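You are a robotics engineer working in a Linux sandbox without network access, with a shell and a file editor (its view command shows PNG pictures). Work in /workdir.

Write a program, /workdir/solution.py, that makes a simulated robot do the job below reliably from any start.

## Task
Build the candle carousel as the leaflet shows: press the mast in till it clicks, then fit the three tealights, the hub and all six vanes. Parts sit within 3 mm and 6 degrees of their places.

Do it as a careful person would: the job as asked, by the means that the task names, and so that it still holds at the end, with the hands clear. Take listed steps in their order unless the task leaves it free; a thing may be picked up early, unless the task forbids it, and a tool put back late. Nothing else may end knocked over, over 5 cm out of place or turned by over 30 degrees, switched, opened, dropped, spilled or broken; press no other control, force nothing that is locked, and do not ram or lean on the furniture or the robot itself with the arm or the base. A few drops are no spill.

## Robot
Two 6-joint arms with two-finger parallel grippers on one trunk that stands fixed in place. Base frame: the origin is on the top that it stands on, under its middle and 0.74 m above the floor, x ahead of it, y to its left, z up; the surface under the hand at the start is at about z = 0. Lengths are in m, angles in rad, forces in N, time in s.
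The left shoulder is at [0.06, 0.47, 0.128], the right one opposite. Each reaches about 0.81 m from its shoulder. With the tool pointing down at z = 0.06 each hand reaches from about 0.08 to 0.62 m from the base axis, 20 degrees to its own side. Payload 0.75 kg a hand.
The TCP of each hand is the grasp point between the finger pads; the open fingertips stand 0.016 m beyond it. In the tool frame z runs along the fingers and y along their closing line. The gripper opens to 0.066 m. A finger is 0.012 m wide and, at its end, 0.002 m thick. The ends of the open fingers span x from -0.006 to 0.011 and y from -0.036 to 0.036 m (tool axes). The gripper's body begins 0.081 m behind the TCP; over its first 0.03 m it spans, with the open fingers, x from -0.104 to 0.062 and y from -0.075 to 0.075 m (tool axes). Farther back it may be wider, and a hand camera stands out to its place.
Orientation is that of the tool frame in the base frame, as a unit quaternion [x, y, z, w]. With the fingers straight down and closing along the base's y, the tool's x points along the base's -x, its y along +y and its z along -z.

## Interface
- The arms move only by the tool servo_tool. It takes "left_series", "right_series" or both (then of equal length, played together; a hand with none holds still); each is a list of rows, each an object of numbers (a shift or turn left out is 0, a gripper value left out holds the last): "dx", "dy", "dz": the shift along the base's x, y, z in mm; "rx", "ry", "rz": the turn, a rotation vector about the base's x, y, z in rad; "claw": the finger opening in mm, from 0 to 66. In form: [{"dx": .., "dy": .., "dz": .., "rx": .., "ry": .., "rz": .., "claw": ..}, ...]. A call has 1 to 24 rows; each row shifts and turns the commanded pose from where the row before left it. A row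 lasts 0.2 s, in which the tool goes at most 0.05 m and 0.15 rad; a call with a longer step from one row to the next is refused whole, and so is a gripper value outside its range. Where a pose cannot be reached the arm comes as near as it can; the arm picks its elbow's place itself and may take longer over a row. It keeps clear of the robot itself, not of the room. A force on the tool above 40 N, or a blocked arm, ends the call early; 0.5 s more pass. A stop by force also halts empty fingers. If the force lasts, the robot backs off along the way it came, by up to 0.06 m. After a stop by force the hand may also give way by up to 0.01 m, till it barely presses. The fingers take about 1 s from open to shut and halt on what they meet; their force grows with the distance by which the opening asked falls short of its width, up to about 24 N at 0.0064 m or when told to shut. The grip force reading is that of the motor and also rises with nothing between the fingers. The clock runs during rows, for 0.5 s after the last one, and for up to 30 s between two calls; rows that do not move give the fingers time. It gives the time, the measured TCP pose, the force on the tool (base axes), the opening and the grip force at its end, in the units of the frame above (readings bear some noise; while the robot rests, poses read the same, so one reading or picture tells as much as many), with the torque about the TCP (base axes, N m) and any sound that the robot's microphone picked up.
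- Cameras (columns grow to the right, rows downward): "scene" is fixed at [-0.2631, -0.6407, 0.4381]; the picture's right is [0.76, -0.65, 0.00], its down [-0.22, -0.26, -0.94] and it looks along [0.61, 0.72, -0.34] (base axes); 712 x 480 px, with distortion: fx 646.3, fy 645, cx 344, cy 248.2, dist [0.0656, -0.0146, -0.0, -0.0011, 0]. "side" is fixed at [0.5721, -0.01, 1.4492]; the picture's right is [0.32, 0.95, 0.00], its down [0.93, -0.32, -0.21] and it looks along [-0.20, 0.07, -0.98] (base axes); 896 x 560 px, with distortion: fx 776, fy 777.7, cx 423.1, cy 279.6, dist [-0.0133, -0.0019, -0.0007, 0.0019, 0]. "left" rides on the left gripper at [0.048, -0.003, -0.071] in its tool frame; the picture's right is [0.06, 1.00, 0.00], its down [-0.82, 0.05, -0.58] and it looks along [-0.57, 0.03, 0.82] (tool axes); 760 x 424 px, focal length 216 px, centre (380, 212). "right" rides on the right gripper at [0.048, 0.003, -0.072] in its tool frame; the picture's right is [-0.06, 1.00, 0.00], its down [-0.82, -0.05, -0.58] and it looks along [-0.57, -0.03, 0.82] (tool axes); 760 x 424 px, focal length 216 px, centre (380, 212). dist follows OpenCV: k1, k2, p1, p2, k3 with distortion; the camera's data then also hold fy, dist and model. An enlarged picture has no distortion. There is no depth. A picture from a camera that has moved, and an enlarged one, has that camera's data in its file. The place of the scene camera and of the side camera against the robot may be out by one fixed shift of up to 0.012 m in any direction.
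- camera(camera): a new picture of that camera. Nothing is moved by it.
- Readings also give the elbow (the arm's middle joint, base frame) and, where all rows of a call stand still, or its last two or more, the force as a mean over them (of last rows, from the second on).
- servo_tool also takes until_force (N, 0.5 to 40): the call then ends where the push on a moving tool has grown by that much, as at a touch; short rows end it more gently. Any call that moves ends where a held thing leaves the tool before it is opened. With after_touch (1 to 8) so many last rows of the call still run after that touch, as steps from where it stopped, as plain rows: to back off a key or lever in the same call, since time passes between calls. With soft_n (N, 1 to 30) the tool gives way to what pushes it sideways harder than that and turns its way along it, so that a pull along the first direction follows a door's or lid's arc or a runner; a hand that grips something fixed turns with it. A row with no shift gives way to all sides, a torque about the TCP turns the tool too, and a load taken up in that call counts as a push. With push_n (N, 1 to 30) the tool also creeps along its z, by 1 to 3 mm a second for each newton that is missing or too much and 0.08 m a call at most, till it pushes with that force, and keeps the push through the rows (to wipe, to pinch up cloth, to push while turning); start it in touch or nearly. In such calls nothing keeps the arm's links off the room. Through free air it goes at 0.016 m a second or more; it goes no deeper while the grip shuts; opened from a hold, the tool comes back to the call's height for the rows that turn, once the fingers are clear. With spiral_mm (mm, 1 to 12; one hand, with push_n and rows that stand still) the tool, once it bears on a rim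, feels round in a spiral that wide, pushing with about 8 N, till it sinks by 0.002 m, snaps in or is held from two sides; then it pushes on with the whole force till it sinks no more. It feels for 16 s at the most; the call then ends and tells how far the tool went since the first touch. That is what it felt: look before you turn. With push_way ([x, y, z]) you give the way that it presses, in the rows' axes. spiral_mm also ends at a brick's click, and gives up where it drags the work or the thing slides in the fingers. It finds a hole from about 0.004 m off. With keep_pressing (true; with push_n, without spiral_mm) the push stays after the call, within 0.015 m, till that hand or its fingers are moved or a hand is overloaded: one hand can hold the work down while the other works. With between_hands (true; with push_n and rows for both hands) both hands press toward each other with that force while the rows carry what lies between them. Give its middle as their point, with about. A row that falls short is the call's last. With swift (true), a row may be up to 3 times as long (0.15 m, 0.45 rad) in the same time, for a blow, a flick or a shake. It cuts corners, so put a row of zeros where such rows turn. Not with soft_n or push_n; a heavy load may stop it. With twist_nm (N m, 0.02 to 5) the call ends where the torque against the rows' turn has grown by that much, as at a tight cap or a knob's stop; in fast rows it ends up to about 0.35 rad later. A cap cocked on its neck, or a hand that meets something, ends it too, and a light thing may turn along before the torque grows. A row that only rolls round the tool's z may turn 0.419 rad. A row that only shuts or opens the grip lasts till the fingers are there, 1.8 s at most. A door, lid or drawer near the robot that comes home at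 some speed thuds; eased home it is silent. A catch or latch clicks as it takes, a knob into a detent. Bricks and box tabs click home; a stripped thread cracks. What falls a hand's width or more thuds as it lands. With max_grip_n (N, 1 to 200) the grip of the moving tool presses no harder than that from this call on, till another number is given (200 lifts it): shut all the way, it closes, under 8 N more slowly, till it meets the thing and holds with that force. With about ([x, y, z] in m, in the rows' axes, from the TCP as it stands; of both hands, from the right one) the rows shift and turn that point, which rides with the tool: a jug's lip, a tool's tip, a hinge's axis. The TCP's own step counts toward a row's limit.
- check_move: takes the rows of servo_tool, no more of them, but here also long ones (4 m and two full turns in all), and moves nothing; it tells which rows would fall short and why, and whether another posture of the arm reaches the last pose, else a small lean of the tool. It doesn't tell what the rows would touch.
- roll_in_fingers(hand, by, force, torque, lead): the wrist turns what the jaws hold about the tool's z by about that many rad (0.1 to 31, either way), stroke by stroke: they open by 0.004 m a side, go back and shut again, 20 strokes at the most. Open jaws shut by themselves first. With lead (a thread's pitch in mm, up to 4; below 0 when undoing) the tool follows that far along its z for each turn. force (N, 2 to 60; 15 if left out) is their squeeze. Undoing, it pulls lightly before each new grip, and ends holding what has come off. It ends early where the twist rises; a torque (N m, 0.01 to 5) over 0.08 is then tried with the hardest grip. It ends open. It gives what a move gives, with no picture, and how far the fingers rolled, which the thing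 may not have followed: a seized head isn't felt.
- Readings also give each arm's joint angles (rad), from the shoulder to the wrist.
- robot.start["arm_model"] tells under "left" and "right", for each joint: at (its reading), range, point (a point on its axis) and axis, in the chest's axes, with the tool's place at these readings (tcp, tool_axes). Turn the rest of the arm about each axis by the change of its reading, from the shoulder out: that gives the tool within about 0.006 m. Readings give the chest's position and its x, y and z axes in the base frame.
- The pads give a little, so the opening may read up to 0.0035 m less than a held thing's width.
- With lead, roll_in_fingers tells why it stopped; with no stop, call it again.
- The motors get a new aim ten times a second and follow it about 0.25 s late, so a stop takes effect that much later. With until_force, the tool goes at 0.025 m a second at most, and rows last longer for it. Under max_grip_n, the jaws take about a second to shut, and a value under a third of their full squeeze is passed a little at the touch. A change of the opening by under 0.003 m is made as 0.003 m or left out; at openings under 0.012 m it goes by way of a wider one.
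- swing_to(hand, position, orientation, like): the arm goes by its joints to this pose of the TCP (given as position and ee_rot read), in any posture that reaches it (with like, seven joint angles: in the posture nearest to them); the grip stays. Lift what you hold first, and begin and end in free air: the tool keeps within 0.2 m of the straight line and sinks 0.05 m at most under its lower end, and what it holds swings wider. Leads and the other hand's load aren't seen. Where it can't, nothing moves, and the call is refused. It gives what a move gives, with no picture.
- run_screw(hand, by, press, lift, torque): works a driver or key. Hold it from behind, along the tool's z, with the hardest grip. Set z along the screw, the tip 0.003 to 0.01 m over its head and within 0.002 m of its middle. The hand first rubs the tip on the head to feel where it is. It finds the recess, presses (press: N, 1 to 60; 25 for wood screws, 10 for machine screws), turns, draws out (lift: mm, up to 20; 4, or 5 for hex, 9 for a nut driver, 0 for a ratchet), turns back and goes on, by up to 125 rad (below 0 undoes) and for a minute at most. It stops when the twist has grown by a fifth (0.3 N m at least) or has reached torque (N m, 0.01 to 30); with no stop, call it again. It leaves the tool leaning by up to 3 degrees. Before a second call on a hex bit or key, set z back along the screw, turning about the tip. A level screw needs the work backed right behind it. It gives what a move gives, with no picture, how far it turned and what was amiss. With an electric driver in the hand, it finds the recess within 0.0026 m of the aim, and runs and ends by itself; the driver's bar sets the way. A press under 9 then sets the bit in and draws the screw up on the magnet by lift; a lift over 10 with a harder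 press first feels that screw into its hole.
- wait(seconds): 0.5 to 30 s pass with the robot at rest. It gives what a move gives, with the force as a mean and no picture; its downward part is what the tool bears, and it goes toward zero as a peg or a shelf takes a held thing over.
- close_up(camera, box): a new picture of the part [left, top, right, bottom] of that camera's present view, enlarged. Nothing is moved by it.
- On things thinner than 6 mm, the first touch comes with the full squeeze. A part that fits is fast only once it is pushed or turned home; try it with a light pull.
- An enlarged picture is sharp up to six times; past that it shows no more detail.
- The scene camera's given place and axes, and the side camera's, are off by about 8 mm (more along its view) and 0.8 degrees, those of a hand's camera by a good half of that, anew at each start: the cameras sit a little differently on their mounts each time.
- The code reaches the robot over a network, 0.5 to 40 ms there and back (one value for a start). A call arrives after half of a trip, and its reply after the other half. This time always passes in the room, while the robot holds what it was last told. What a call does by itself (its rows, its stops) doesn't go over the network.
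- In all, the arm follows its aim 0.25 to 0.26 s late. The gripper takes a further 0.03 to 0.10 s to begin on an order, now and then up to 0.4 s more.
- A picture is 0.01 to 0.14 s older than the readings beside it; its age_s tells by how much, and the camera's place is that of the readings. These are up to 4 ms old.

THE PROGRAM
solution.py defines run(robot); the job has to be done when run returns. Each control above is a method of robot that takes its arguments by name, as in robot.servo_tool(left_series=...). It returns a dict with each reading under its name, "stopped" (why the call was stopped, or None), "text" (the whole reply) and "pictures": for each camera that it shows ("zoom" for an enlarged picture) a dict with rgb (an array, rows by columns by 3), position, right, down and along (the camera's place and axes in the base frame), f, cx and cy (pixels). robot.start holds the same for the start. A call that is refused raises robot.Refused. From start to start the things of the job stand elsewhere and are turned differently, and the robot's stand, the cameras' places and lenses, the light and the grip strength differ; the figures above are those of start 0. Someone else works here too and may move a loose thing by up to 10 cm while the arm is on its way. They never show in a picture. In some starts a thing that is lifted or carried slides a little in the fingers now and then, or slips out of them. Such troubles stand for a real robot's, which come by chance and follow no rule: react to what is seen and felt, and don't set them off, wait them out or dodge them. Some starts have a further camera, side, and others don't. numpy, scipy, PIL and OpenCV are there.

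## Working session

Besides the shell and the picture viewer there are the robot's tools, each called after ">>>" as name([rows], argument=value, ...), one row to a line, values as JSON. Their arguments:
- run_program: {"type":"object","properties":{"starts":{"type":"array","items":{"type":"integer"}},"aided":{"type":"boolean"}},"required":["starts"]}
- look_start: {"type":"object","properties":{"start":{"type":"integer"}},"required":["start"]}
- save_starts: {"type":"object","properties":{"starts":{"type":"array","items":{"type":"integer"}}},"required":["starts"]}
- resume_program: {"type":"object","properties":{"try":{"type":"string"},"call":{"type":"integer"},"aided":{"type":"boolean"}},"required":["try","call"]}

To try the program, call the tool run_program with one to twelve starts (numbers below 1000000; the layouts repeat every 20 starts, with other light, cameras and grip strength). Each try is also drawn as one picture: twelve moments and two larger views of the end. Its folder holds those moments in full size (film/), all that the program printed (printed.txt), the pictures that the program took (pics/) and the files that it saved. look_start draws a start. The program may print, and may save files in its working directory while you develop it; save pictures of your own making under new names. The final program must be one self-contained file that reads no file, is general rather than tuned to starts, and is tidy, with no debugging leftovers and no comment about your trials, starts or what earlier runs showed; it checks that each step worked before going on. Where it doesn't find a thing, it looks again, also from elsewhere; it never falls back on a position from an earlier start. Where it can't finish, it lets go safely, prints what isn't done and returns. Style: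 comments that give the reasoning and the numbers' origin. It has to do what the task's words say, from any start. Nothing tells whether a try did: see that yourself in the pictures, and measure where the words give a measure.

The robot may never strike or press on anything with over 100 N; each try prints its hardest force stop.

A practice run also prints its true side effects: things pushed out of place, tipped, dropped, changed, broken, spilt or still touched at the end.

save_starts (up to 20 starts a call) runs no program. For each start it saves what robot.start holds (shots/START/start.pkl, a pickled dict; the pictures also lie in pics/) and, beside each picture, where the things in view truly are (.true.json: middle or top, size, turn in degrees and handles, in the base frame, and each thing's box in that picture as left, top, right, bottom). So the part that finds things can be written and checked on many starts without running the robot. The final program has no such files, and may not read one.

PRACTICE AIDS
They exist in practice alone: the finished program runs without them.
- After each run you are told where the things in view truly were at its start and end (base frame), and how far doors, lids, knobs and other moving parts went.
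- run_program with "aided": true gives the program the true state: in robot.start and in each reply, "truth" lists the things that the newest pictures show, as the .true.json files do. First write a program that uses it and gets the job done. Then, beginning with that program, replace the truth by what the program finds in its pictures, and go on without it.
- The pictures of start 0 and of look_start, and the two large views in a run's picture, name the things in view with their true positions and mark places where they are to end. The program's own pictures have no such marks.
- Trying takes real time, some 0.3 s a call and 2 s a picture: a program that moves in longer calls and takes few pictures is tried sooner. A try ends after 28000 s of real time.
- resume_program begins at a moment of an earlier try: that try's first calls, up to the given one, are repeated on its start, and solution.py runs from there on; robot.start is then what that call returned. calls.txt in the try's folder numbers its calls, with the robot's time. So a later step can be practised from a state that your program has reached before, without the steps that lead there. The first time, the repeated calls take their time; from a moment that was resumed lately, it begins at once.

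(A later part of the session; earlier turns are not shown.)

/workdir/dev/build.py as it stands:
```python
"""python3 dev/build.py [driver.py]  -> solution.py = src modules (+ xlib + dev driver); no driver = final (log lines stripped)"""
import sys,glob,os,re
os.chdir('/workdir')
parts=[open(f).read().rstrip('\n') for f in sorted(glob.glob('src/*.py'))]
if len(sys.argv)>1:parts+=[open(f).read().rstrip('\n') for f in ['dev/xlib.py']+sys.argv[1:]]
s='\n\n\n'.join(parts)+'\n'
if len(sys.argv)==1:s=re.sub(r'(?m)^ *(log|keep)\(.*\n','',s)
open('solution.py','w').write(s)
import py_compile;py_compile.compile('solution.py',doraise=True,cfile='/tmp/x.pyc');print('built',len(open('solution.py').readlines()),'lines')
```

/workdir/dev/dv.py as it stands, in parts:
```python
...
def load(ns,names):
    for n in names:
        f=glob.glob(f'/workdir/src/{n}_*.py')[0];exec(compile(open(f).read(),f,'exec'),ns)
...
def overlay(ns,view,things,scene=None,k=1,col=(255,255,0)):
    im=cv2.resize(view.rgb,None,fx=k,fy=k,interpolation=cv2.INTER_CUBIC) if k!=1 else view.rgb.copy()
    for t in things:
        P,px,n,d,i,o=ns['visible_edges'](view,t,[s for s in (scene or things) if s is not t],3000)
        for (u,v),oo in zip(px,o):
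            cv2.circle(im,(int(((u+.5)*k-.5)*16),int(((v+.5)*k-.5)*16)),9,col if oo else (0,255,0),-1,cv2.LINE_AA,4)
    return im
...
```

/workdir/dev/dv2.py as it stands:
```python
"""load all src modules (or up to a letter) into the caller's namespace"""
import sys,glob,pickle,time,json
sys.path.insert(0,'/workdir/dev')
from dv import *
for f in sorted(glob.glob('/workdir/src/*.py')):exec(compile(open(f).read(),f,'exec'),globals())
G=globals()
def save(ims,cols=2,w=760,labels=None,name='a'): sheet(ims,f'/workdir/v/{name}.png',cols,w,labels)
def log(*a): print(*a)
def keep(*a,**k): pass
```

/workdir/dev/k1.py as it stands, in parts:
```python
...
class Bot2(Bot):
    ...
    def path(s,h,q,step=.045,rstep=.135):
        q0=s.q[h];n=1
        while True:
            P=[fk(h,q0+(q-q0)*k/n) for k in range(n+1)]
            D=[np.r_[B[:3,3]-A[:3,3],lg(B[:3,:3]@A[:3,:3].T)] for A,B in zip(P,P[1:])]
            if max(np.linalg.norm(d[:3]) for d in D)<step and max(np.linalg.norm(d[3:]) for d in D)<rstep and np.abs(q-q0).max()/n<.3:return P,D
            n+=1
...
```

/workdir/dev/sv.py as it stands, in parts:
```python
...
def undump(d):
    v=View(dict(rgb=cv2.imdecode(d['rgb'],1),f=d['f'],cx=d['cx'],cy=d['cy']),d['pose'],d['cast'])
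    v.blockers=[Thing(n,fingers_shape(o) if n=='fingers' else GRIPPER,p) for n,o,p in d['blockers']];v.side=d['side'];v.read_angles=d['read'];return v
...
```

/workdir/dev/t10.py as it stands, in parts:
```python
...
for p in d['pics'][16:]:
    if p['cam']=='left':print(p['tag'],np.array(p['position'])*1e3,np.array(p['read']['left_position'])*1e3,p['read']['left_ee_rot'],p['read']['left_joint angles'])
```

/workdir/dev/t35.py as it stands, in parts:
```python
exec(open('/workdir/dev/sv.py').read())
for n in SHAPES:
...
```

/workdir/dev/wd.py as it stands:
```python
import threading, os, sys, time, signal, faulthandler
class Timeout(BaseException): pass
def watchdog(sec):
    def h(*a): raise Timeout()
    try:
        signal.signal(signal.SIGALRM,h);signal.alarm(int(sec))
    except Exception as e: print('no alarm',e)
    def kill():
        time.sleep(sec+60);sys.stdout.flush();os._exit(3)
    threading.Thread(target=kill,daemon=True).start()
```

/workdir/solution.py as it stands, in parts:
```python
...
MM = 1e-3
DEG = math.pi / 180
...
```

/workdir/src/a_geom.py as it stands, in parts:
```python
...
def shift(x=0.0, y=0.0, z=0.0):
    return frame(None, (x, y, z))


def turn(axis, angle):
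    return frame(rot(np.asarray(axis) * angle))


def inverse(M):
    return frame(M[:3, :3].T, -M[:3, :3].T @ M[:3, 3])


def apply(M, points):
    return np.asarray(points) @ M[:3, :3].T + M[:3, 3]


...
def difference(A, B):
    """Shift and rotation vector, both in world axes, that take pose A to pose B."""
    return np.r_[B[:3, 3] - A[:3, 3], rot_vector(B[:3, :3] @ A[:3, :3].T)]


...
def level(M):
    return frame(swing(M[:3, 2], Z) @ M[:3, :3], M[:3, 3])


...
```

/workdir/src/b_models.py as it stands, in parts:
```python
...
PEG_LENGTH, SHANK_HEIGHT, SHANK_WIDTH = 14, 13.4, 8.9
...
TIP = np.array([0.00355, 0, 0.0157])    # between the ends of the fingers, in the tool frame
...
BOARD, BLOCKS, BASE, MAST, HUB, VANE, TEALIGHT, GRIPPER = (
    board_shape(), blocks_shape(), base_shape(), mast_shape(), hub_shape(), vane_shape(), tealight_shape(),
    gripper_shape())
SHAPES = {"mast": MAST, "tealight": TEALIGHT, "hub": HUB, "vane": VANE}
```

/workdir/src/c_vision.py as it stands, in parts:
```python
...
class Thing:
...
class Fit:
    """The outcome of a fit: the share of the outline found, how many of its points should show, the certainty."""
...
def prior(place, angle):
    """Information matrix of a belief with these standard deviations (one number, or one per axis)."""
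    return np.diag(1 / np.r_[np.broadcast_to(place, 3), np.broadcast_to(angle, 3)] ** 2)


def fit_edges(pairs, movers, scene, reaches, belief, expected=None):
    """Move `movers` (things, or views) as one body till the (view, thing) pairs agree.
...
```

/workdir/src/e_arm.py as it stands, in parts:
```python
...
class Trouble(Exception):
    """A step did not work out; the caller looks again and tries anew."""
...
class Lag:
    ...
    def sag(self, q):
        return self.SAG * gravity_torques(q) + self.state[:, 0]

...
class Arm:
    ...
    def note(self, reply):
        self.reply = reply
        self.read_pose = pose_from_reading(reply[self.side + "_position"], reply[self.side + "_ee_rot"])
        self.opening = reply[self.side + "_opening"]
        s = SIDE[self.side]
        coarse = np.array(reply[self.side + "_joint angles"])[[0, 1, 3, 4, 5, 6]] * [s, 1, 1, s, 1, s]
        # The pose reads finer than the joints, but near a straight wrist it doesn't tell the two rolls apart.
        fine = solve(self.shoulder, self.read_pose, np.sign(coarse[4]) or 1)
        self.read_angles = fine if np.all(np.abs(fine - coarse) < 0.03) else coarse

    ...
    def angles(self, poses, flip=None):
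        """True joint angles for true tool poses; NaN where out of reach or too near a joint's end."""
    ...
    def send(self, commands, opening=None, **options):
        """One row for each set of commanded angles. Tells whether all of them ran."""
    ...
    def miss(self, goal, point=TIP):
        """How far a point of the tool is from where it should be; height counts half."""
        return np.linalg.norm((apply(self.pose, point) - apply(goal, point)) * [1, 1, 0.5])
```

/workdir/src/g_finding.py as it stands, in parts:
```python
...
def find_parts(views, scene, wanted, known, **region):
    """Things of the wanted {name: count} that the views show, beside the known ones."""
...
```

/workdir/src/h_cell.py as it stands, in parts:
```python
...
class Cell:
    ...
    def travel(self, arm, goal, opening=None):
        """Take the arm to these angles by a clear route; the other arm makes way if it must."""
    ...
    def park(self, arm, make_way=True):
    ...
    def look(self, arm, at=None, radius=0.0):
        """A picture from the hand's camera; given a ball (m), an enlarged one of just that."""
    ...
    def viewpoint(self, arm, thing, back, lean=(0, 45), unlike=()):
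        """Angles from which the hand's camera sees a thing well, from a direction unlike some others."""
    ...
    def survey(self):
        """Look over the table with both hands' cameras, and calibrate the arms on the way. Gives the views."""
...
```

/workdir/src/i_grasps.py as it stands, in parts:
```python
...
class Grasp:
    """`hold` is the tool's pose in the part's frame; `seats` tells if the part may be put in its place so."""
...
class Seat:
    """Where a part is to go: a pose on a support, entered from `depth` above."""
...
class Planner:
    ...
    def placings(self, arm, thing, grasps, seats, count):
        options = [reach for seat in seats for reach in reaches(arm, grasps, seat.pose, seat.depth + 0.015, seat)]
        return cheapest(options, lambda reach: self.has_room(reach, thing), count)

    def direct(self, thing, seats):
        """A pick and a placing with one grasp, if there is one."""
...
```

```bash
cd /workdir; cat > src/j_hands.py <<'E'
# --------------------------------------------------------------------------
# Picking up, handing over and putting in place, each checked by eye
# --------------------------------------------------------------------------

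GOOD_SHARE = 0.55       # of a thing's outline; true fits find 0.7 to 0.95, chance finds under 0.4
POSTURE_DOUBT = prior(1.2 * MM, 0.6 * DEG)      # how far two postures of the calibrated arms disagree


def loosened(information, by):
    """A belief after some more doubt has come in."""
    return np.linalg.inv(np.linalg.inv(information + prior(0.005, 0.15)) + np.linalg.inv(by))


def turned_belief(information, R):
    both = np.kron(np.eye(2), R)
    return both @ information @ both.T


def middle_of(thing):
    return apply(thing.pose, thing.shape.centre)


class Hands(Cell):
    def __init__(self, robot):
        super().__init__(robot)
        self.planner = Planner(self.scene)

    def close_look(self, arm, thing):
        return self.look(arm, middle_of(thing), thing.shape.radius + 0.008)

    def refit(self, thing, views, belief):
        """Fit a thing near where it is believed to be, then farther off; tells whether it is there."""
        expected, things = thing.pose, self.scene.things
        best = Fit(), expected, belief
        for reaches, belief in (((3, 2, 1.5, 1), belief), ((10, 7, 4, 2.5, 1.5, 1), loosened(belief, prior(0.006, 0.15)))):
            thing.pose = expected
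            fit = fit_edges([(view, thing) for view in views], [thing], things, reaches, belief)
            if fit.share > best[0].share + 0.05:
                best = fit, thing.pose, belief
            if fit.share > 0.8:
                break
        fit, pose, belief = best
        found = fit.share > GOOD_SHARE and fit.count >= 25
        log("refit", thing.name, "share %.2f" % fit.share, fit.count, difference(expected, pose) / [MM, MM, MM, DEG, DEG, DEG])
        thing.pose = pose if found else expected
        if found:
            thing.information = fit.information + belief
        keep(self, "view", views, thing)
        return found

    def sight(self, arm, thing):
        return self.refit(thing, [self.close_look(arm, thing)], loosened(thing.information, POSTURE_DOUBT))

    def sight_held(self, arm, view=None):
        """Measure how the part lies in the fingers: they fix it across their faces, but it may slide between them."""
        thing = arm.held
        belief = turned_belief(prior(np.array([1.5, 0.5, 1.5]) * MM, np.array([3, 5, 2]) * DEG), arm.pose[:3, :3])
        found = self.refit(thing, [view or self.close_look(arm, thing)], belief)
        arm.grip = inverse(arm.pose) @ thing.pose
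        return found

    def shut(self, arm, width):
        """Close the fingers; tells whether they have met something of this width."""
        arm.send(np.array([arm.command] * 2), 0.0)
        log("shut on", arm.opening / MM, "of", width / MM, arm.reply[arm.side + "_finger_force"])
        # The pads give by up to 3.5 mm; a petal still shows as a fraction of a millimetre.
        return width - 0.0045 < arm.opening < width + 0.003

    def open(self, arm, opening):
        arm.held = None
        arm.send(np.array([arm.command] * 2), opening)

    def grasp(self, reach, thing):
        """From the hover, look once more, go in and close."""
        arm = reach.arm
        tool = thing.pose @ reach.grasp.hold
        arm.go(tool @ shift(z=-0.014), 0.02, within=1 * MM)
        arm.go(tool, 0.006, within=1.3 * MM)
        log("at grasp", (apply(arm.pose, TIP) - apply(tool, TIP)) / MM)
        if arm.miss(tool) > 3 * MM or not self.shut(arm, reach.grasp.width):
            self.open(arm, reach.opening)
            arm.go(arm.pose @ shift(z=-HOVER), 0.02)
            raise Trouble("the fingers missed the " + thing.name)
        # The closing fingers draw the part to their middle.
        grip = inverse(arm.pose) @ thing.pose
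        grip[1, 3] -= apply(grip @ reach.grasp.hold, TIP)[1]
        arm.held, arm.grip, arm.width = thing, grip, reach.grasp.width
        thing.pose = arm.pose @ grip

    def pick(self, reach, thing):
        arm = reach.arm
        self.travel(arm, reach.hover, reach.opening)
        if not self.sight(arm, thing):
            raise Trouble("the %s is not where it was" % thing.name)
        self.grasp(reach, thing)
        arm.go(shift(z=0.004) @ arm.pose, 0.004, rest=0) 
        arm.go(shift(z=LIFT) @ reach.tool, 0.012)
        if not self.sight_held(arm):
            raise Trouble("the %s is not in the fingers" % thing.name)

    def line_up(self, arm, seat, height):
        """Bring the held part to this height over its seat, going by pictures that show both."""
        thing = arm.held
        point = apply(arm.grip, thing.shape.entry)
        for _ in range(3):
            at = apply(seat.pose, thing.shape.entry)
            view = self.look(arm, (at + middle_of(thing)) / 2, 0.065)
            if not self.sight_held(arm, view):
                raise Trouble("the %s is not in the fingers" % thing.name)
            if not self.refit(seat.support, [view], loosened(seat.support.information, POSTURE_DOUBT)):
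                raise Trouble("the %s is not where it was" % seat.support.name)
            point = apply(arm.grip, thing.shape.entry)
            goal = shift(z=height) @ seat.pose @ inverse(arm.grip)
            log("line up", (apply(arm.pose, point) - apply(goal, point)) / MM, difference(goal, arm.pose)[3:] / DEG)
            if arm.miss(goal, point) < 0.9 * MM:
                break
            arm.go(goal, 0.008, within=0.6 * MM, point=point)
        return point
E
cat >> src/b_models.py <<'E'
# The point of each part that enters its seat first.
MAST.entry, TEALIGHT.entry, HUB.entry, VANE.entry = np.zeros(3), np.zeros(3), np.zeros(3), -PEG_LENGTH * MM * Z
E
cat > dev/xlib.py <<'E'
import sys,time,pickle,traceback,os; sys.path.insert(0,'/workdir/dev')
from wd import *
np.set_printoptions(precision=2,suppress=True,linewidth=170)
def dump_view(v):
    return dict(rgb=cv2.imencode('.png',v.rgb)[1],f=v.f,cx=v.middle[0]+.5,cy=v.middle[1]+.5,pose=v.pose,cast=v.cast,side=v.arm.side,read=v.read_angles,
      blockers=[(b.name,round(abs(b.shape.corners[:,1]).min()*2000),b.pose) for b in v.blockers])
def dump_cal(c):
    return {a.side:(a.calibration.nominal_base,a.calibration.nominal_mount,a.calibration.errors) for a in c.arms}
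_logf=None;_P=None;_nv=0
def log(*a):
    global _logf
    if _logf is None:_logf=open('log.txt','w')
    print('%4d %5.0f'%(_P.n,_P.clock) if _P else '',*a,file=_logf,flush=True)
class Proxy:
    def __init__(s,r):
        global _P
        s.r=r;s.n=0;s.clock=0;s.start=r.start;s.Refused=r.Refused;_P=s;s.last=r.start
    def __getattr__(s,k):
        f=getattr(s.r,k)
        def g(**a):
            s.n+=1;o=f(**a)
            if 'left_position' in o:s.clock=o['clock'];s.last=o
            for t in o['text'].split('\n'):
                if any(w in t.lower() for w in('sound','heard','click','thud','microph','slip','left the')):log('TEXT',t)
            return o
        return g
def tdump(t):return {k:v for k,v in t.__dict__.items() if k!='shape'}
def keep(c,what,views=None,thing=None):
    global _nv
    if what=='view':
        _nv+=1;os.makedirs('views',exist_ok=True)
        pickle.dump(dict(views=[dump_view(v) for v in views],things=[tdump(t) for t in c.scene.things],index=[t is thing for t in c.scene.things].index(True) if any(t is thing for t in c.scene.things) else -1,n=_P.n),open('views/%03d.pkl'%_nv,'wb'));log('   view',_nv);return
    S=dict(n=_P.n,start=_P.start,last=_P.last,base=tdump(c.scene.base),parts=[tdump(t) for t in c.scene.parts],extra=getattr(c,'extra',None),
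      arms=[dict(cal=a.calibration.__dict__,lag=a.lag.__dict__,held=c.scene.parts.index(a.held) if a.held else None,rest={k:v for k,v in a.__dict__.items() if k in('command','casts','grip','width')}) for a in c.arms])
    pickle.dump(S,open('state_%s.pkl'%what,'wb'));log('STATE',what,'call',_P.n)
def restore(robot,path,cls):
    S=pickle.load(open(path,'rb'));now=robot.start;p=Proxy(robot);p.start=S['start'];p.n=S['n'];c=cls(p)
    c.scene.base.__dict__.update(S['base']);c.scene.parts=[]
    for d in S['parts']:
        t=Thing(d['name'],SHAPES[d['name']],d['pose']);t.__dict__.update(d);c.scene.parts.append(t)
    c.scene.mast=c.scene.parts[0];c.extra=S['extra']
    for a,d in zip(c.arms,S['arms']):
        a.calibration.__dict__.update(d['cal']);a.lag.__dict__.update(d['lag']);a.__dict__.update(d['rest']);a.held=None if d['held'] is None else c.scene.parts[d['held']]
        a.note(S['last'])
        if 'left_position' in now:log('resume offset',np.array(now[a.side+'_position'])-S['last'][a.side+'_position']);a.note(now)
    p.last=S['last'];return c
def guarded(f,sec=1500):
    watchdog(sec);t0=time.time()
    try:f()
    except (Exception,Timeout) as e:log(traceback.format_exc());print('EXC',repr(e))
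    log('real',time.time()-t0,'cpu',time.process_time())
E
cat > dev/x_1.py <<'E'
def run(robot):
    def go():
        c=Hands(Proxy(robot));V=c.survey();sc=c.scene
        pickle.dump(dict(views=[dump_view(v) for v in V],cal=dump_cal(c)),open('survey.pkl','wb'))
        sc.parts+=find_parts(V,sc,dict(vane=6,tealight=3,hub=1),[sc.mast])
        for t in sc.parts:
            if t.name=='tealight':t.pose=level(t.pose)
        c.park(c.right);keep(c,'found')
        T=sorted([t for t in sc.parts if t.name=='tealight'],key=lambda t:np.linalg.norm(t.pose[:2,3]-[-.08,.3]))[0]
        eyes=[]
        for lean in((0,0),(30,30),(45,45),(60,60),(60,60),(45,45)):
            q=c.viewpoint(c.left,T,.06,lean,eyes)
            if q is None:log('none',lean);continue
            c.travel(c.left,q);w=c.look(c.left);z=c.close_look(c.left,T);eyes.append(z.pose[:3,3]);keep(c,'view',[w,z],T)
        seats=[Seat(sc.base,shift(z=.006)@turn(Z,k*30*DEG),.014) for k in range(12)]
        t0=time.time();r=c.planner.direct(sc.mast,seats);log('plan',time.time()-t0,r.arm.side,r.tool,r.opening)
        c.pick(r,sc.mast);a=r.arm;keep(c,'mast_held')
        p=c.planner.placings(a,sc.mast,[Grasp(inverse(a.grip),a.width)],seats,1)[0]
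        c.travel(a,p.hover);c.line_up(a,p.seat,.02)
        foot=Thing('x',TEALIGHT,sc.mast.pose)
        q=c.viewpoint(a.other,foot,.09,(45,75));c.travel(a.other,q);keep(c,'view',[c.look(a.other),c.look(a.other,middle_of(foot),.03)],sc.mast)
        c.extra=p.seat.local;keep(c,'mast_over')
    guarded(go,900)
E
python3 dev/build.py dev/x_1.py
```

```text
built 1936 lines
```

>>> run_program(starts=[21,25])

```text
start 21: the program ran to its end; ended at 133 s after 89 calls; force stops 0; side effects: carousel mast is still touched; picture: runs/015_start21/film.png
truly, at the start (base frame, m): red heart tealight middle [0.302, 0.048, 0.021], turned 91.0 degrees; red heart tealight middle [0.238, 0.001, 0.021], turned -115.0 degrees; red heart tealight middle [0.241, -0.088, 0.021], turned 30.0 degrees; fan hub middle [0.345, 0.26, 0.026], turned 160.0 degrees; petal vane middle [0.193, -0.364, 0.01], turned 52.0 degrees; petal vane middle [0.358, -0.246, 0.029], turned -90.0 degrees; petal vane middle [0.396, -0.207, 0.02], turned -81.0 degrees; petal vane middle [0.171, -0.18, 0.011], turned -47.0 degrees; petal vane middle [0.385, -0.407, 0.016], turned -47.0 degrees; petal vane middle [0.521, -0.351, 0.022], turned -132.0 degrees; brass mast middle [0.443, 0.08, 0.088], turned -90.0 degrees; carousel base middle [0.363, -0.07, 0.019], turned -90.0 degrees; teal work board middle [0.373, -0.07, 0.014], turned -90.0 degrees
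truly, at the end (base frame, m): red heart tealight middle [0.257, 0.128, 0.021], turned 83.0 degrees; red heart tealight middle [0.238, 0.001, 0.021], turned -115.0 degrees; red heart tealight middle [0.241, -0.088, 0.021], turned 30.0 degrees; fan hub middle [0.345, 0.26, 0.026], turned 160.0 degrees; petal vane middle [0.193, -0.364, 0.01], turned 52.0 degrees; petal vane middle [0.358, -0.246, 0.029], turned -90.0 degrees; petal vane middle [0.396, -0.207, 0.02], turned -81.0 degrees; petal vane middle [0.171, -0.18, 0.011], turned -47.0 degrees; petal vane middle [0.385, -0.407, 0.016], turned -47.0 degrees; petal vane middle [0.521, -0.351, 0.022], turned -132.0 degrees; brass mast middle [0.364, -0.07, 0.109], turned -150.0 degrees; carousel base middle [0.363, -0.07, 0.019], turned -90.0 degrees; teal work board middle [0.373, -0.07, 0.014], turned -90.0 degrees; candle carousel leaflet middle [0.65, -0.055, 0.133], turned -91.0 degrees

start 25: the program ran to its end; ended at 119 s after 76 calls; force stops 0; side effects: carousel mast is still touched; picture: runs/015_start25/film.png
truly, at the start (base frame, m): red heart tealight middle [0.197, 0.272, 0.021], turned 55.0 degrees; red heart tealight middle [0.143, 0.183, 0.015], turned -53.0 degrees; red heart tealight middle [0.255, 0.344, 0.021], turned 113.0 degrees; fan hub middle [0.435, 0.229, 0.026], turned 116.0 degrees; petal vane middle [0.125, -0.002, 0.013], turned 146.0 degrees; petal vane middle [0.309, -0.192, 0.021], turned 143.0 degrees; petal vane middle [0.43, -0.174, 0.019], turned -134.0 degrees; petal vane middle [0.104, -0.239, 0.011], turned 64.0 degrees; petal vane middle [0.294, -0.416, 0.014], turned -160.0 degrees; petal vane middle [0.403, -0.328, 0.016], turned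 17.0 degrees; brass mast middle [0.393, 0.13, 0.088], turned -90.0 degrees; carousel base middle [0.313, -0.02, 0.019], turned -90.0 degrees; teal work board middle [0.323, -0.02, 0.014], turned -90.0 degrees; candle carousel leaflet middle [0.595, -0.033, 0.133], turned -89.0 degrees
truly, at the end (base frame, m): red heart tealight middle [0.197, 0.272, 0.021], turned 55.0 degrees; red heart tealight middle [0.143, 0.183, 0.015], turned -53.0 degrees; red heart tealight middle [0.255, 0.344, 0.021], turned 113.0 degrees; fan hub middle [0.435, 0.229, 0.026], turned 116.0 degrees; petal vane middle [0.125, -0.002, 0.013], turned 146.0 degrees; petal vane middle [0.309, -0.192, 0.021], turned 143.0 degrees; petal vane middle [0.43, -0.174, 0.019], turned -134.0 degrees; petal vane middle [0.104, -0.239, 0.011], turned 64.0 degrees; petal vane middle [0.294, -0.416, 0.014], turned -160.0 degrees; petal vane middle [0.403, -0.328, 0.016], turned 17.0 degrees; brass mast middle [0.313, -0.02, 0.109], turned 150.0 degrees; carousel base middle [0.313, -0.02, 0.019], turned -90.0 degrees; teal work board middle [0.323, -0.02, 0.014], turned -90.0 degrees; candle carousel leaflet middle [0.595, -0.033, 0.133], turned -89.0 degrees
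EXC Trouble('the mast is not in the fingers')
```

```bash
cd /workdir; tail -n +21 runs/015_start21/log.txt | cut -c1-190; tail -n +32 runs/015_start25/log.txt | cut -c1-190
cat > dev/vw.py <<'E'
"""python3 dev/vw.py run_dir n[:i] ... [-raw] -> v/a.png"""
exec(open('/workdir/dev/sv.py').read())
ALL=dict(SHAPES,board=BOARD,blocks=BLOCKS,base=BASE)
def loadv(d,n):
    D=pickle.load(open(f'{d}/views/{int(n):03d}.pkl','rb'));T=[]
    for t in D['things']:
        x=Thing(t['name'],ALL[t['name']],t['pose']);x.__dict__.update(t);T.append(x)
    return [undump(v) for v in D['views']],T,T[D['index']]
if __name__=='__main__':
    a=[x for x in sys.argv[2:] if x[0]!='-'];ims=[];L=[];d=sys.argv[1]
    for s in a:
        if '/' in s:d=s;continue
        V,T,t=loadv(d,s.split(':')[0])
        for v in ([V[int(s.split(':')[1])]] if ':' in s else V):
            ims.append(v.rgb if '-raw' in sys.argv else overlay(G,v,T[1:],T));L.append(s)
    c=3 if '-3' in sys.argv else 2
    save(ims,min(c,len(ims)),760 if c==2 else 520,L)
E
python3 dev/vw.py runs/015_start25 1:1 2:1 3:1 4:1 5:1 6:1 -raw
```

```text
  36    55 tealight votes 0.49 share 0.74 [0.63 1.08 1.16 0.55 0.51 0.53] [-131.09  -18.41   10.63]
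  36    55 tealight votes 0.48 share 0.72 [1.05 1.14 0.83 0.69 0.5  0.62] [-72.08 117.55  10.1 ]
  36    55 vane votes 0.65 share 0.88 [1.29 1.3  1.29 0.71] [ 17.99 -96.01  23.43]
  36    55 vane votes 0.64 share 0.84 [1.23 0.91 1.23 0.91] [ -17.67 -309.09   19.77]
  36    55 vane votes 0.64 share 0.80 [1.2] [-228.17  -78.51   11.71]
  36    55 vane votes 0.62 share 0.70 [1.08 0.63] [-202.59 -328.24    4.  ]
  36    55 vane votes 0.51 share 0.74 [1.01 0.61 1.01 0.74] [ 171.56 -251.      8.35]
  36    55 vane votes 0.45 share 0.81 [0.99 0.88] [ -14.68 -134.45   25.45]
  36    55 hub votes 0.69 share 0.78 [1.38 1.15 1.15 1.39] [-27.85 329.98   9.92]
  37    67 STATE found call 37
  40    70    view 1
  43    73    view 2
  46    78    view 3
  49    82    view 4
  52    84    view 5
  56    90    view 6
  56    90 plan 1.1457633972167969 left [[ 0.85 -0.17  0.49  0.06]
 [-0.15 -0.98 -0.09  0.15]
 [ 0.5   0.   -0.87  0.13]
 [ 0.    0.    0.    1.  ]] 0.0285
  59   100 refit mast share 0.62 224 [ 0.18  0.69  1.84 -0.1  -0.32 -0.06]
  59   100    view 7
  62   103 at grasp [0.99 0.64 0.15]
  63   104 shut on 12.0 of 12.5 33.0
  66   106 refit mast share 0.86 36 [-0.03 -0.03  0.26 -0.1   0.36 -0.04]
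  66   106    view 8
  66   106 STATE mast_held call 66
  69   116 refit mast share 0.83 36 [-0.   -0.06  0.25 -0.02 -0.01  0.  ]
  69   116    view 9
  69   116 refit base share 0.94 141 [ 0.48  0.74 -0.27 -0.59 -0.29 -0.03]
  69   116    view 10
  69   116 line up [-0.84 -0.51 10.92] [0.42 0.39 0.03]
  75   121 refit mast share 0.81 36 [ 0.04 -0.13  0.2  -0.04 -0.04  0.01]
  75   121    view 11
  75   121 refit base share 0.94 140 [-0.56 -0.23 -0.15  0.27  0.02  0.04]
  75   121    view 12
  75   121 line up [ 1.09  1.54 -2.41] [ 0.16 -0.12  0.22]
  81   126 refit mast share 0.89 36 [ 0.05 -0.13  0.09 -0.06 -0.01 -0.  ]
  81   126    view 13
  81   126 refit base share 0.94 140 [0.14 0.1  0.09 0.11 0.07 0.05]
  81   126    view 14
  81   126 line up [-1.9   2.08 -1.49] [ 0.12  0.21 -0.28]
  89   133    view 15
  89   133 STATE mast_over call 89
  89   133 real 218.28370141983032 cpu 12.26677331
  43    73    view 2
  46    76    view 3
  49    79    view 4
  52    84    view 5
  56    91    view 6
  56    91 plan 1.0358633995056152 left [[ 0.84  0.5   0.22  0.06]
 [ 0.48 -0.87  0.13  0.15]
 [ 0.26  0.   -0.97  0.14]
 [ 0.    0.    0.    1.  ]] 0.0285
  58    97 refit mast share 0.67 221 [ 0.39  0.5   0.88 -0.11  0.07  0.13]
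  58    97    view 7
  63   102 at grasp [-0.34 -0.56  1.23]
  64   103 shut on 11.9 of 12.5 33.4
  67   105 refit mast share 0.67 212 [-0.43 -0.    0.15  0.02  0.27  0.24]
  67   105    view 8
  67   105 STATE mast_held call 67
  70   114 refit mast share 0.60 213 [-0.07 -0.19  0.5  -0.05  0.05  0.3 ]
  70   114    view 9
  70   114 refit base share 0.87 195 [ 0.5   0.2  -0.47  0.19 -0.08  0.03]
  70   114    view 10
  70   114 line up [ 0.35 -4.14 17.23] [-1.43 -0.48  0.12]
  76   119 refit mast share 0.50 213 [-0.07 -0.01 -0.12 -0.21 -0.05  0.2 ]
  76   119    view 11
  76   119 Traceback (most recent call last):
  File "solution.py", line 1909, in guarded
    try:f()
        ~^^
  File "solution.py", line 1932, in go
    c.travel(a,p.hover);c.line_up(a,p.seat,.02)
                        ~~~~~~~~~^^^^^^^^^^^^^^
  File "solution.py", line 1849, in line_up
    raise Trouble("the %s is not in the fingers" % thing.name)
<run_path>.Trouble: the mast is not in the fingers

  76   119 real 193.23325204849243 cpu 12.35085195
```

View /workdir/v/a.png

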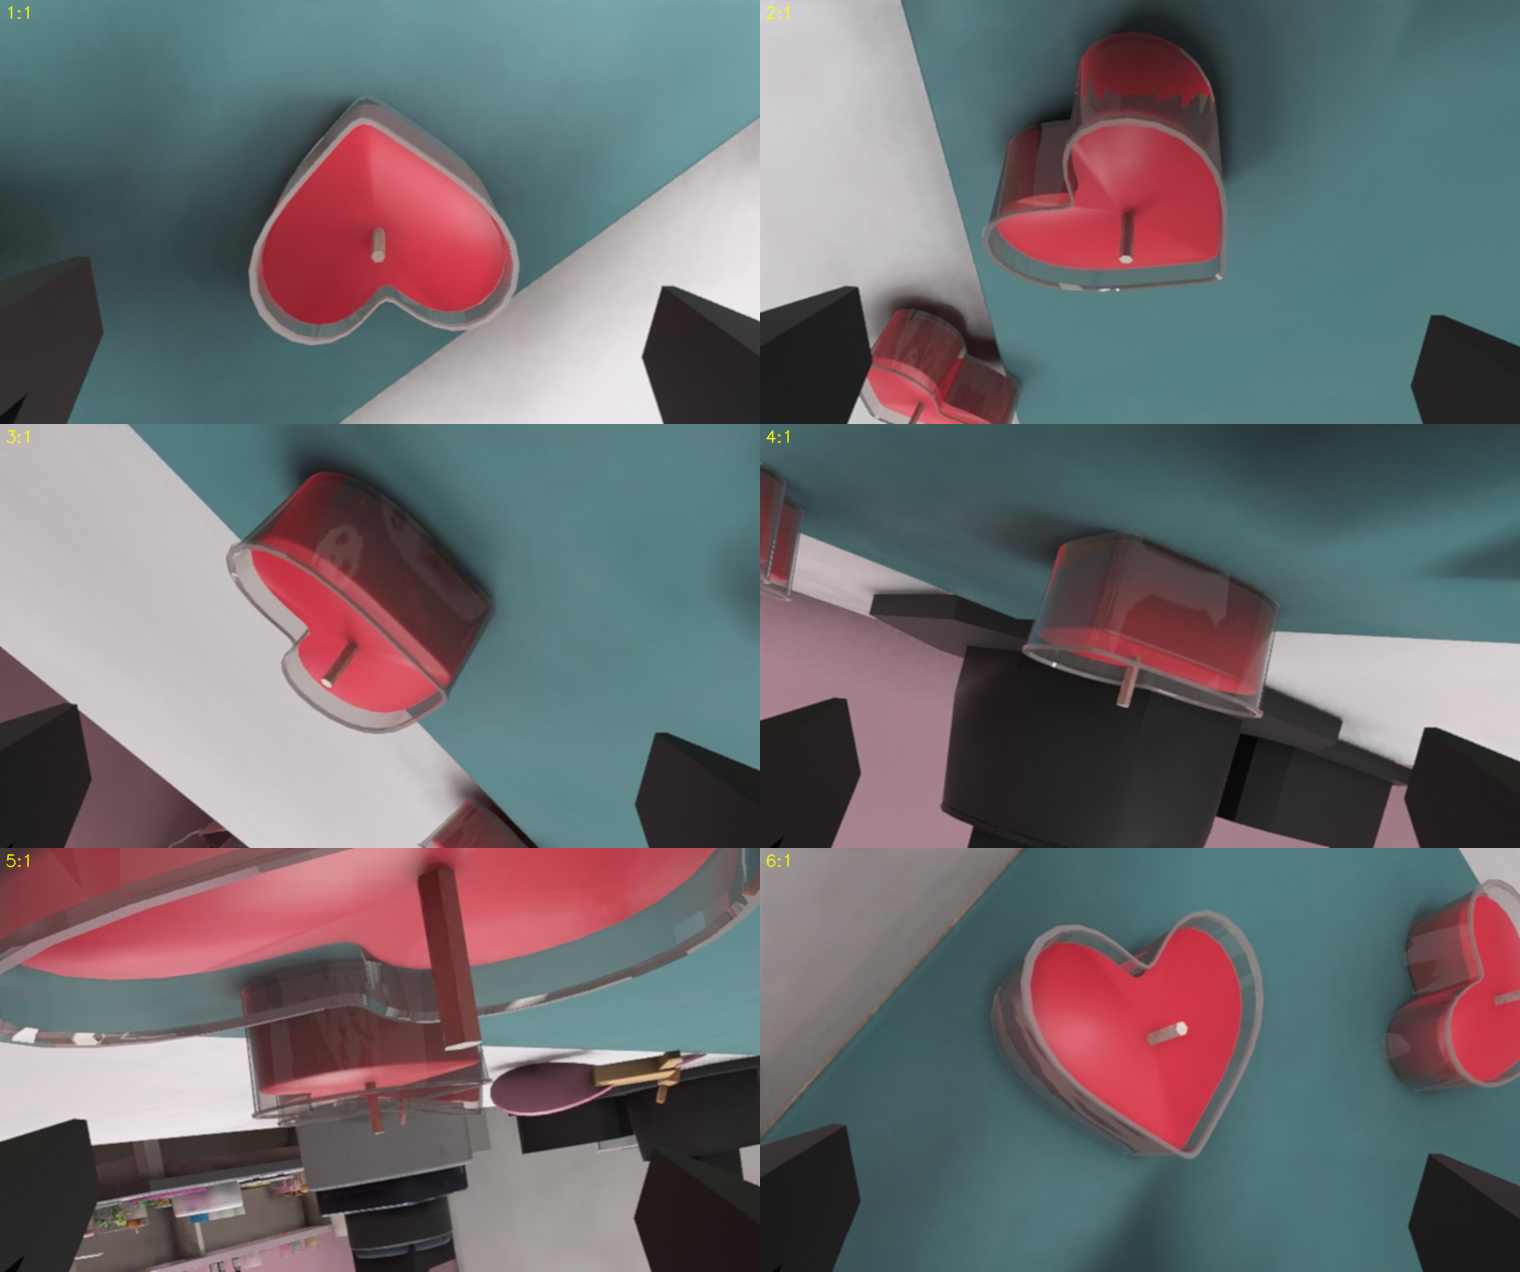

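```bash
cd /workdir; python3 dev/vw.py runs/015_start21 1:1 2:1 3:0 15:1 13 runs/015_start25 7 9 11 -3
```

```text
(no output)
```

View /workdir/v/a.png

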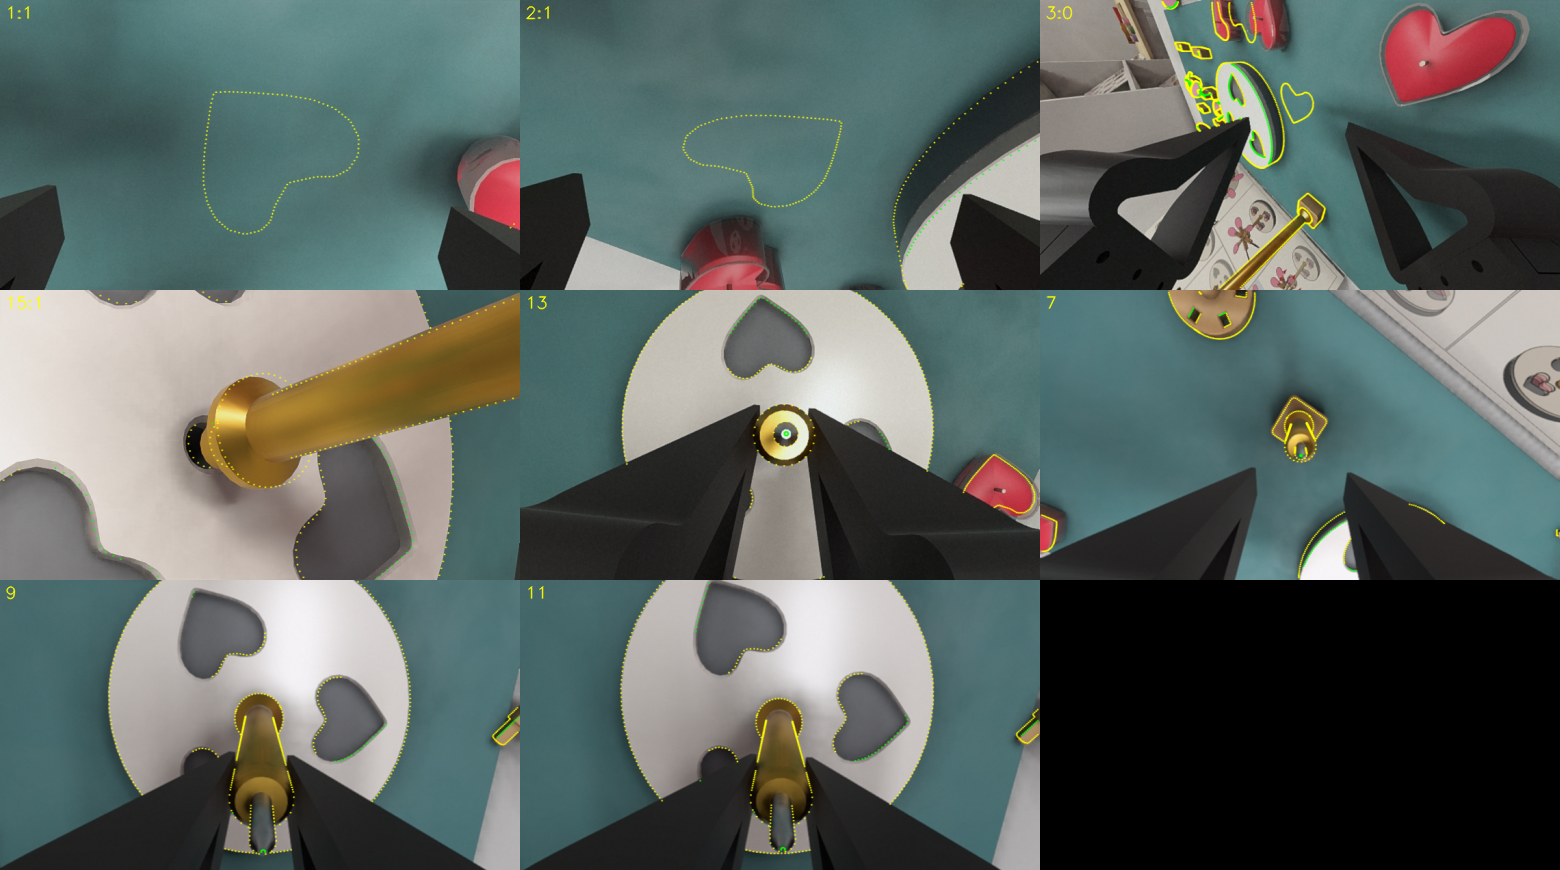

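```bash
cd /workdir; cat dev/x_ctrl2.py; cat > dev/x_2.py <<'E'
def run(robot):
    def go():
        c=restore(robot,'/workdir/runs/015_start21/state_mast_over.pkl',Hands);a=c.left;sc=c.scene
        log('q',a.q,'band',a.lag.band*1e3)
        f0=a.follow
        def follow(path,*k,**kw):
            q0=a.q;r=f0(path,*k,**kw);log('want',(path[-1]-q0)*1e3,'err',(a.q-path[-1])*1e3,'cmd-read-sag',(a.command-a.read_angles-a.lag.sag(a.q))*1e3,'pt',(apply(a.pose,pt)-apply(goal,pt))*1e3);return r
        a.follow=follow
        pt=apply(a.grip,np.zeros(3));goal=shift(z=.035)@sc.base.pose@c.extra@inverse(a.grip)
        a.go(goal,.008,within=.3*MM,point=pt)
        a.follow=f0
        qg=a.angles(goal)
        for size,rows in((.02,(1,.5,.2,0,0)),(.02,(1,0,0)),(.04,(1,.5,.2,0,0))):
            log('size',size,rows)
            d=np.array([1,-1,-1,1,-1,1.])
            cmd=qg-a.calibration.offsets+a.lag.sag(qg)-d*a.lag.band
            for k in range(5):
                back=d*(size*np.array([.4,.4,.4,1,1,1])+2*a.lag.band)
                a.send(np.array([cmd+back]+[cmd+back*t for t in rows]))
                e=a.q-qg;log('err',e*1e3,'pt',(apply(a.pose,pt)-apply(goal,pt))*1e3)
                if k<3:cmd=cmd-e*(1 if k==0 else .6)
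    guarded(go,400)
E
python3 dev/build.py dev/x_2.py
```

```text
import sys,time,pickle; sys.path.insert(0,'/workdir/dev')
from wd import *
np.set_printoptions(precision=2,suppress=True,linewidth=170)
def run(robot):
    watchdog(400);A={h:Arm(robot,h) for h in SIDE};A['left'].other=A['right'];A['right'].other=A['left'];L=[]
    try:
        a=A['right'];a.anchor();a.go(frame(DOWN,a.pose[:3,3]*[1,1,0]+[0,0,.27]),.04)
        M=frame(rot(X*.3)@rot(Z*.5)@DOWN,[.3,-.12,.15])
        a.follow(a.rows_between(a.q,a.angles(M),1));c0=a.command.copy()
        def rec(tag):
            p=robot.camera(camera='right')['pictures']['right'] if tag=='p' else None
            L.append((tag,a.reply['clock'],a.command-c0,a.read_angles-c0,np.array(a.reply['right_joint angles'])[[0,1,3,4,5,6]]-c0,a.reply['right_contact_force'],a.read_pose,p))
        def step(d,waits):
            a.send(np.array([a.command+d]));rec('m')
            for w in range(waits):a.call(robot.wait,seconds=.5);rec('w')
        u=np.array([1,1,-1,1,1,1])
        for w in range(3):a.call(robot.wait,seconds=.5);rec('w')
        step(u*.03,3)
        for k in range(10):step(u*.001,1)
        for k in range(14):step(-u*.0025,1)
        step(u*.03,4);step(-u*.03,4);step(np.array([0,0,.06,0,-.06,0]),4);step(-np.array([0,0,.06,0,-.06,0]),4)
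        for j in range(6):
            for s in(1,-1):step(np.eye(6)[j]*s*.03,2);rec('p')
    finally: pickle.dump(L,open('log.pkl','wb'))
built 1935 lines
```

>>> resume_program(try="015_start21", call=89)

```text
start 21: the program ran to its end; ended at 161 s after 20 calls; force stops 0; side effects: carousel mast is still touched; carousel mast does not stay where it was left; picture: runs/016_start21/film.png
truly, at the start (base frame, m): red heart tealight middle [0.302, 0.048, 0.021], turned 91.0 degrees; red heart tealight middle [0.238, 0.001, 0.021], turned -115.0 degrees; red heart tealight middle [0.241, -0.088, 0.021], turned 30.0 degrees; fan hub middle [0.345, 0.26, 0.026], turned 160.0 degrees; petal vane middle [0.193, -0.364, 0.01], turned 52.0 degrees; petal vane middle [0.358, -0.246, 0.029], turned -90.0 degrees; petal vane middle [0.396, -0.207, 0.02], turned -81.0 degrees; petal vane middle [0.171, -0.18, 0.011], turned -47.0 degrees; petal vane middle [0.385, -0.407, 0.016], turned -47.0 degrees; petal vane middle [0.521, -0.351, 0.022], turned -132.0 degrees; brass mast middle [0.443, 0.08, 0.088], turned -90.0 degrees; carousel base middle [0.363, -0.07, 0.019], turned -90.0 degrees; teal work board middle [0.373, -0.07, 0.014], turned -90.0 degrees
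truly, at the end (base frame, m): red heart tealight middle [0.257, 0.128, 0.021], turned 83.0 degrees; red heart tealight middle [0.238, 0.001, 0.021], turned -115.0 degrees; red heart tealight middle [0.241, -0.088, 0.021], turned 30.0 degrees; fan hub middle [0.345, 0.26, 0.026], turned 160.0 degrees; petal vane middle [0.193, -0.364, 0.01], turned 52.0 degrees; petal vane middle [0.358, -0.246, 0.029], turned -90.0 degrees; petal vane middle [0.396, -0.207, 0.02], turned -81.0 degrees; petal vane middle [0.171, -0.18, 0.011], turned -47.0 degrees; petal vane middle [0.385, -0.407, 0.016], turned -47.0 degrees; petal vane middle [0.521, -0.351, 0.022], turned -132.0 degrees; brass mast middle [0.363, -0.071, 0.123], turned -150.0 degrees; carousel base middle [0.363, -0.07, 0.019], turned -90.0 degrees; teal work board middle [0.373, -0.07, 0.014], turned -90.0 degrees; candle carousel leaflet middle [0.65, -0.055, 0.133], turned -91.0 degrees
```

```bash
cd /workdir; cut -c11-230 runs/016_start21/log.txt; head -3 runs/016_start21/calls.txt; grep -a "line up\|at grasp" runs/015*/log.txt
```

```text
 resume offset [0. 0. 0.]
 resume offset [0. 0. 0.]
 q [-1.02  0.56  1.07 -0.11  0.97 -2.9 ] band [ 3.21 11.17  7.78  1.53  4.48  3.11]
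 want [  0.     0.   -45.64   0.    52.13   0.  ] err [-0.38  1.89  5.09  1.61 -2.22 -0.7 ] cmd-read-sag [  2.79   7.43 -11.63  -2.39   6.3    1.74] pt [-0.05  1.2  -3.12]
 want [ 0.   -4.58  0.   -2.16 -2.33  0.  ] err [ 0.04  3.85 -1.09 -3.17 -5.24 -0.31] cmd-read-sag [  2.75 -14.96 -10.52   1.11  -0.19   2.05] pt [ 0.1  -1.77 -1.29]
 want [ 0.   -3.31  0.    3.19  6.2   0.  ] err [-0.61  2.22 -0.34  1.85 -3.04 -3.49] cmd-read-sag [  3.36 -13.35 -10.18  -0.11   6.91   5.54] pt [ 0.41 -0.65 -0.93]
 want [0.   0.   0.   0.   2.48 0.  ] err [-0.29 -1.31  1.23  0.58 -4.57  0.84] cmd-read-sag [  3.65 -12.05 -11.41  -0.69   8.34   4.7 ] pt [ 0.65 -0.92 -0.4 ]
 want [0.   0.   0.   0.   3.72 0.  ] err [ 1.04  1.44 -4.04 -3.73  0.42  3.42] cmd-read-sag [  2.61 -13.47  -7.37   3.07   4.18   1.28] pt [ 0.36 -1.03 -0.01]
 size 0.02 (1, 0.5, 0.2, 0, 0)
 err [-6.31 -0.87  1.87  3.21 -0.4  -5.83] pt [-3.1  -1.22 -0.23]
 err [ 3.88 -1.7   8.09 -4.49 -5.74  5.46] pt [ 1.    1.18 -1.54]
 err [ 0.61  3.66 -3.92 -0.58  8.04  0.44] pt [-0.65  1.3  -1.52]
 err [ 0.94  3.9  -6.2  -1.04  0.4  -0.99] pt [ 0.95 -1.12  0.1 ]
 err [ 0.08  1.97 -0.27  3.74  2.81 -2.61] pt [ 0.33  1.29 -1.49]
 size 0.02 (1, 0, 0)
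 err [-4.55  2.65 -0.19  0.36  8.36 -4.88] pt [-4.06  0.75 -2.45]
 err [ 2.1  -3.82  3.46  1.96 -7.79  5.65] pt [ 2.79 -0.21  1.77]
 err [ 7.57 -3.18  5.81 -7.17 -6.24 10.93] pt [3.11 1.21 0.41]
 err [-0.58 -0.23 -1.93  2.71  1.95  0.93] pt [0.4  0.22 0.67]
 err [-4.01 -0.98 12.73  4.16 -7.21 -1.2 ] pt [-1.99  0.84 -3.89]
 size 0.04 (1, 0.5, 0.2, 0, 0)
 err [-0.18 -3.23  1.45 -0.    1.26  3.85] pt [-0.2   0.48  1.27]
 err [-0.14 -2.87  4.6  -4.87 -0.5   0.98] pt [-1.75  0.11  0.06]
 err [-2.1   2.77 -4.77  4.39  1.61 -3.92] pt [ 0.12 -0.7  -0.03]
 err [ -3.78   5.58 -12.57   5.62   6.39  -6.45] pt [-0.29 -1.71  0.88]
 err [-0.46  3.95 -8.63 -0.1   2.6  -2.91] pt [ 0.34 -1.52  0.8 ]
 real 40.11083102226257 cpu 0.611851094
1 0.8 s swing_to
2 1.7 s servo_tool
3 4.0 s servo_tool
runs/015_start21/log.txt:  62   103 at grasp [0.99 0.64 0.15]
runs/015_start21/log.txt:  69   116 line up [-0.84 -0.51 10.92] [0.42 0.39 0.03]
runs/015_start21/log.txt:  75   121 line up [ 1.09  1.54 -2.41] [ 0.16 -0.12  0.22]
runs/015_start21/log.txt:  81   126 line up [-1.9   2.08 -1.49] [ 0.12  0.21 -0.28]
runs/015_start25/log.txt:  63   102 at grasp [-0.34 -0.56  1.23]
runs/015_start25/log.txt:  70   114 line up [ 0.35 -4.14 17.23] [-1.43 -0.48  0.12]
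```

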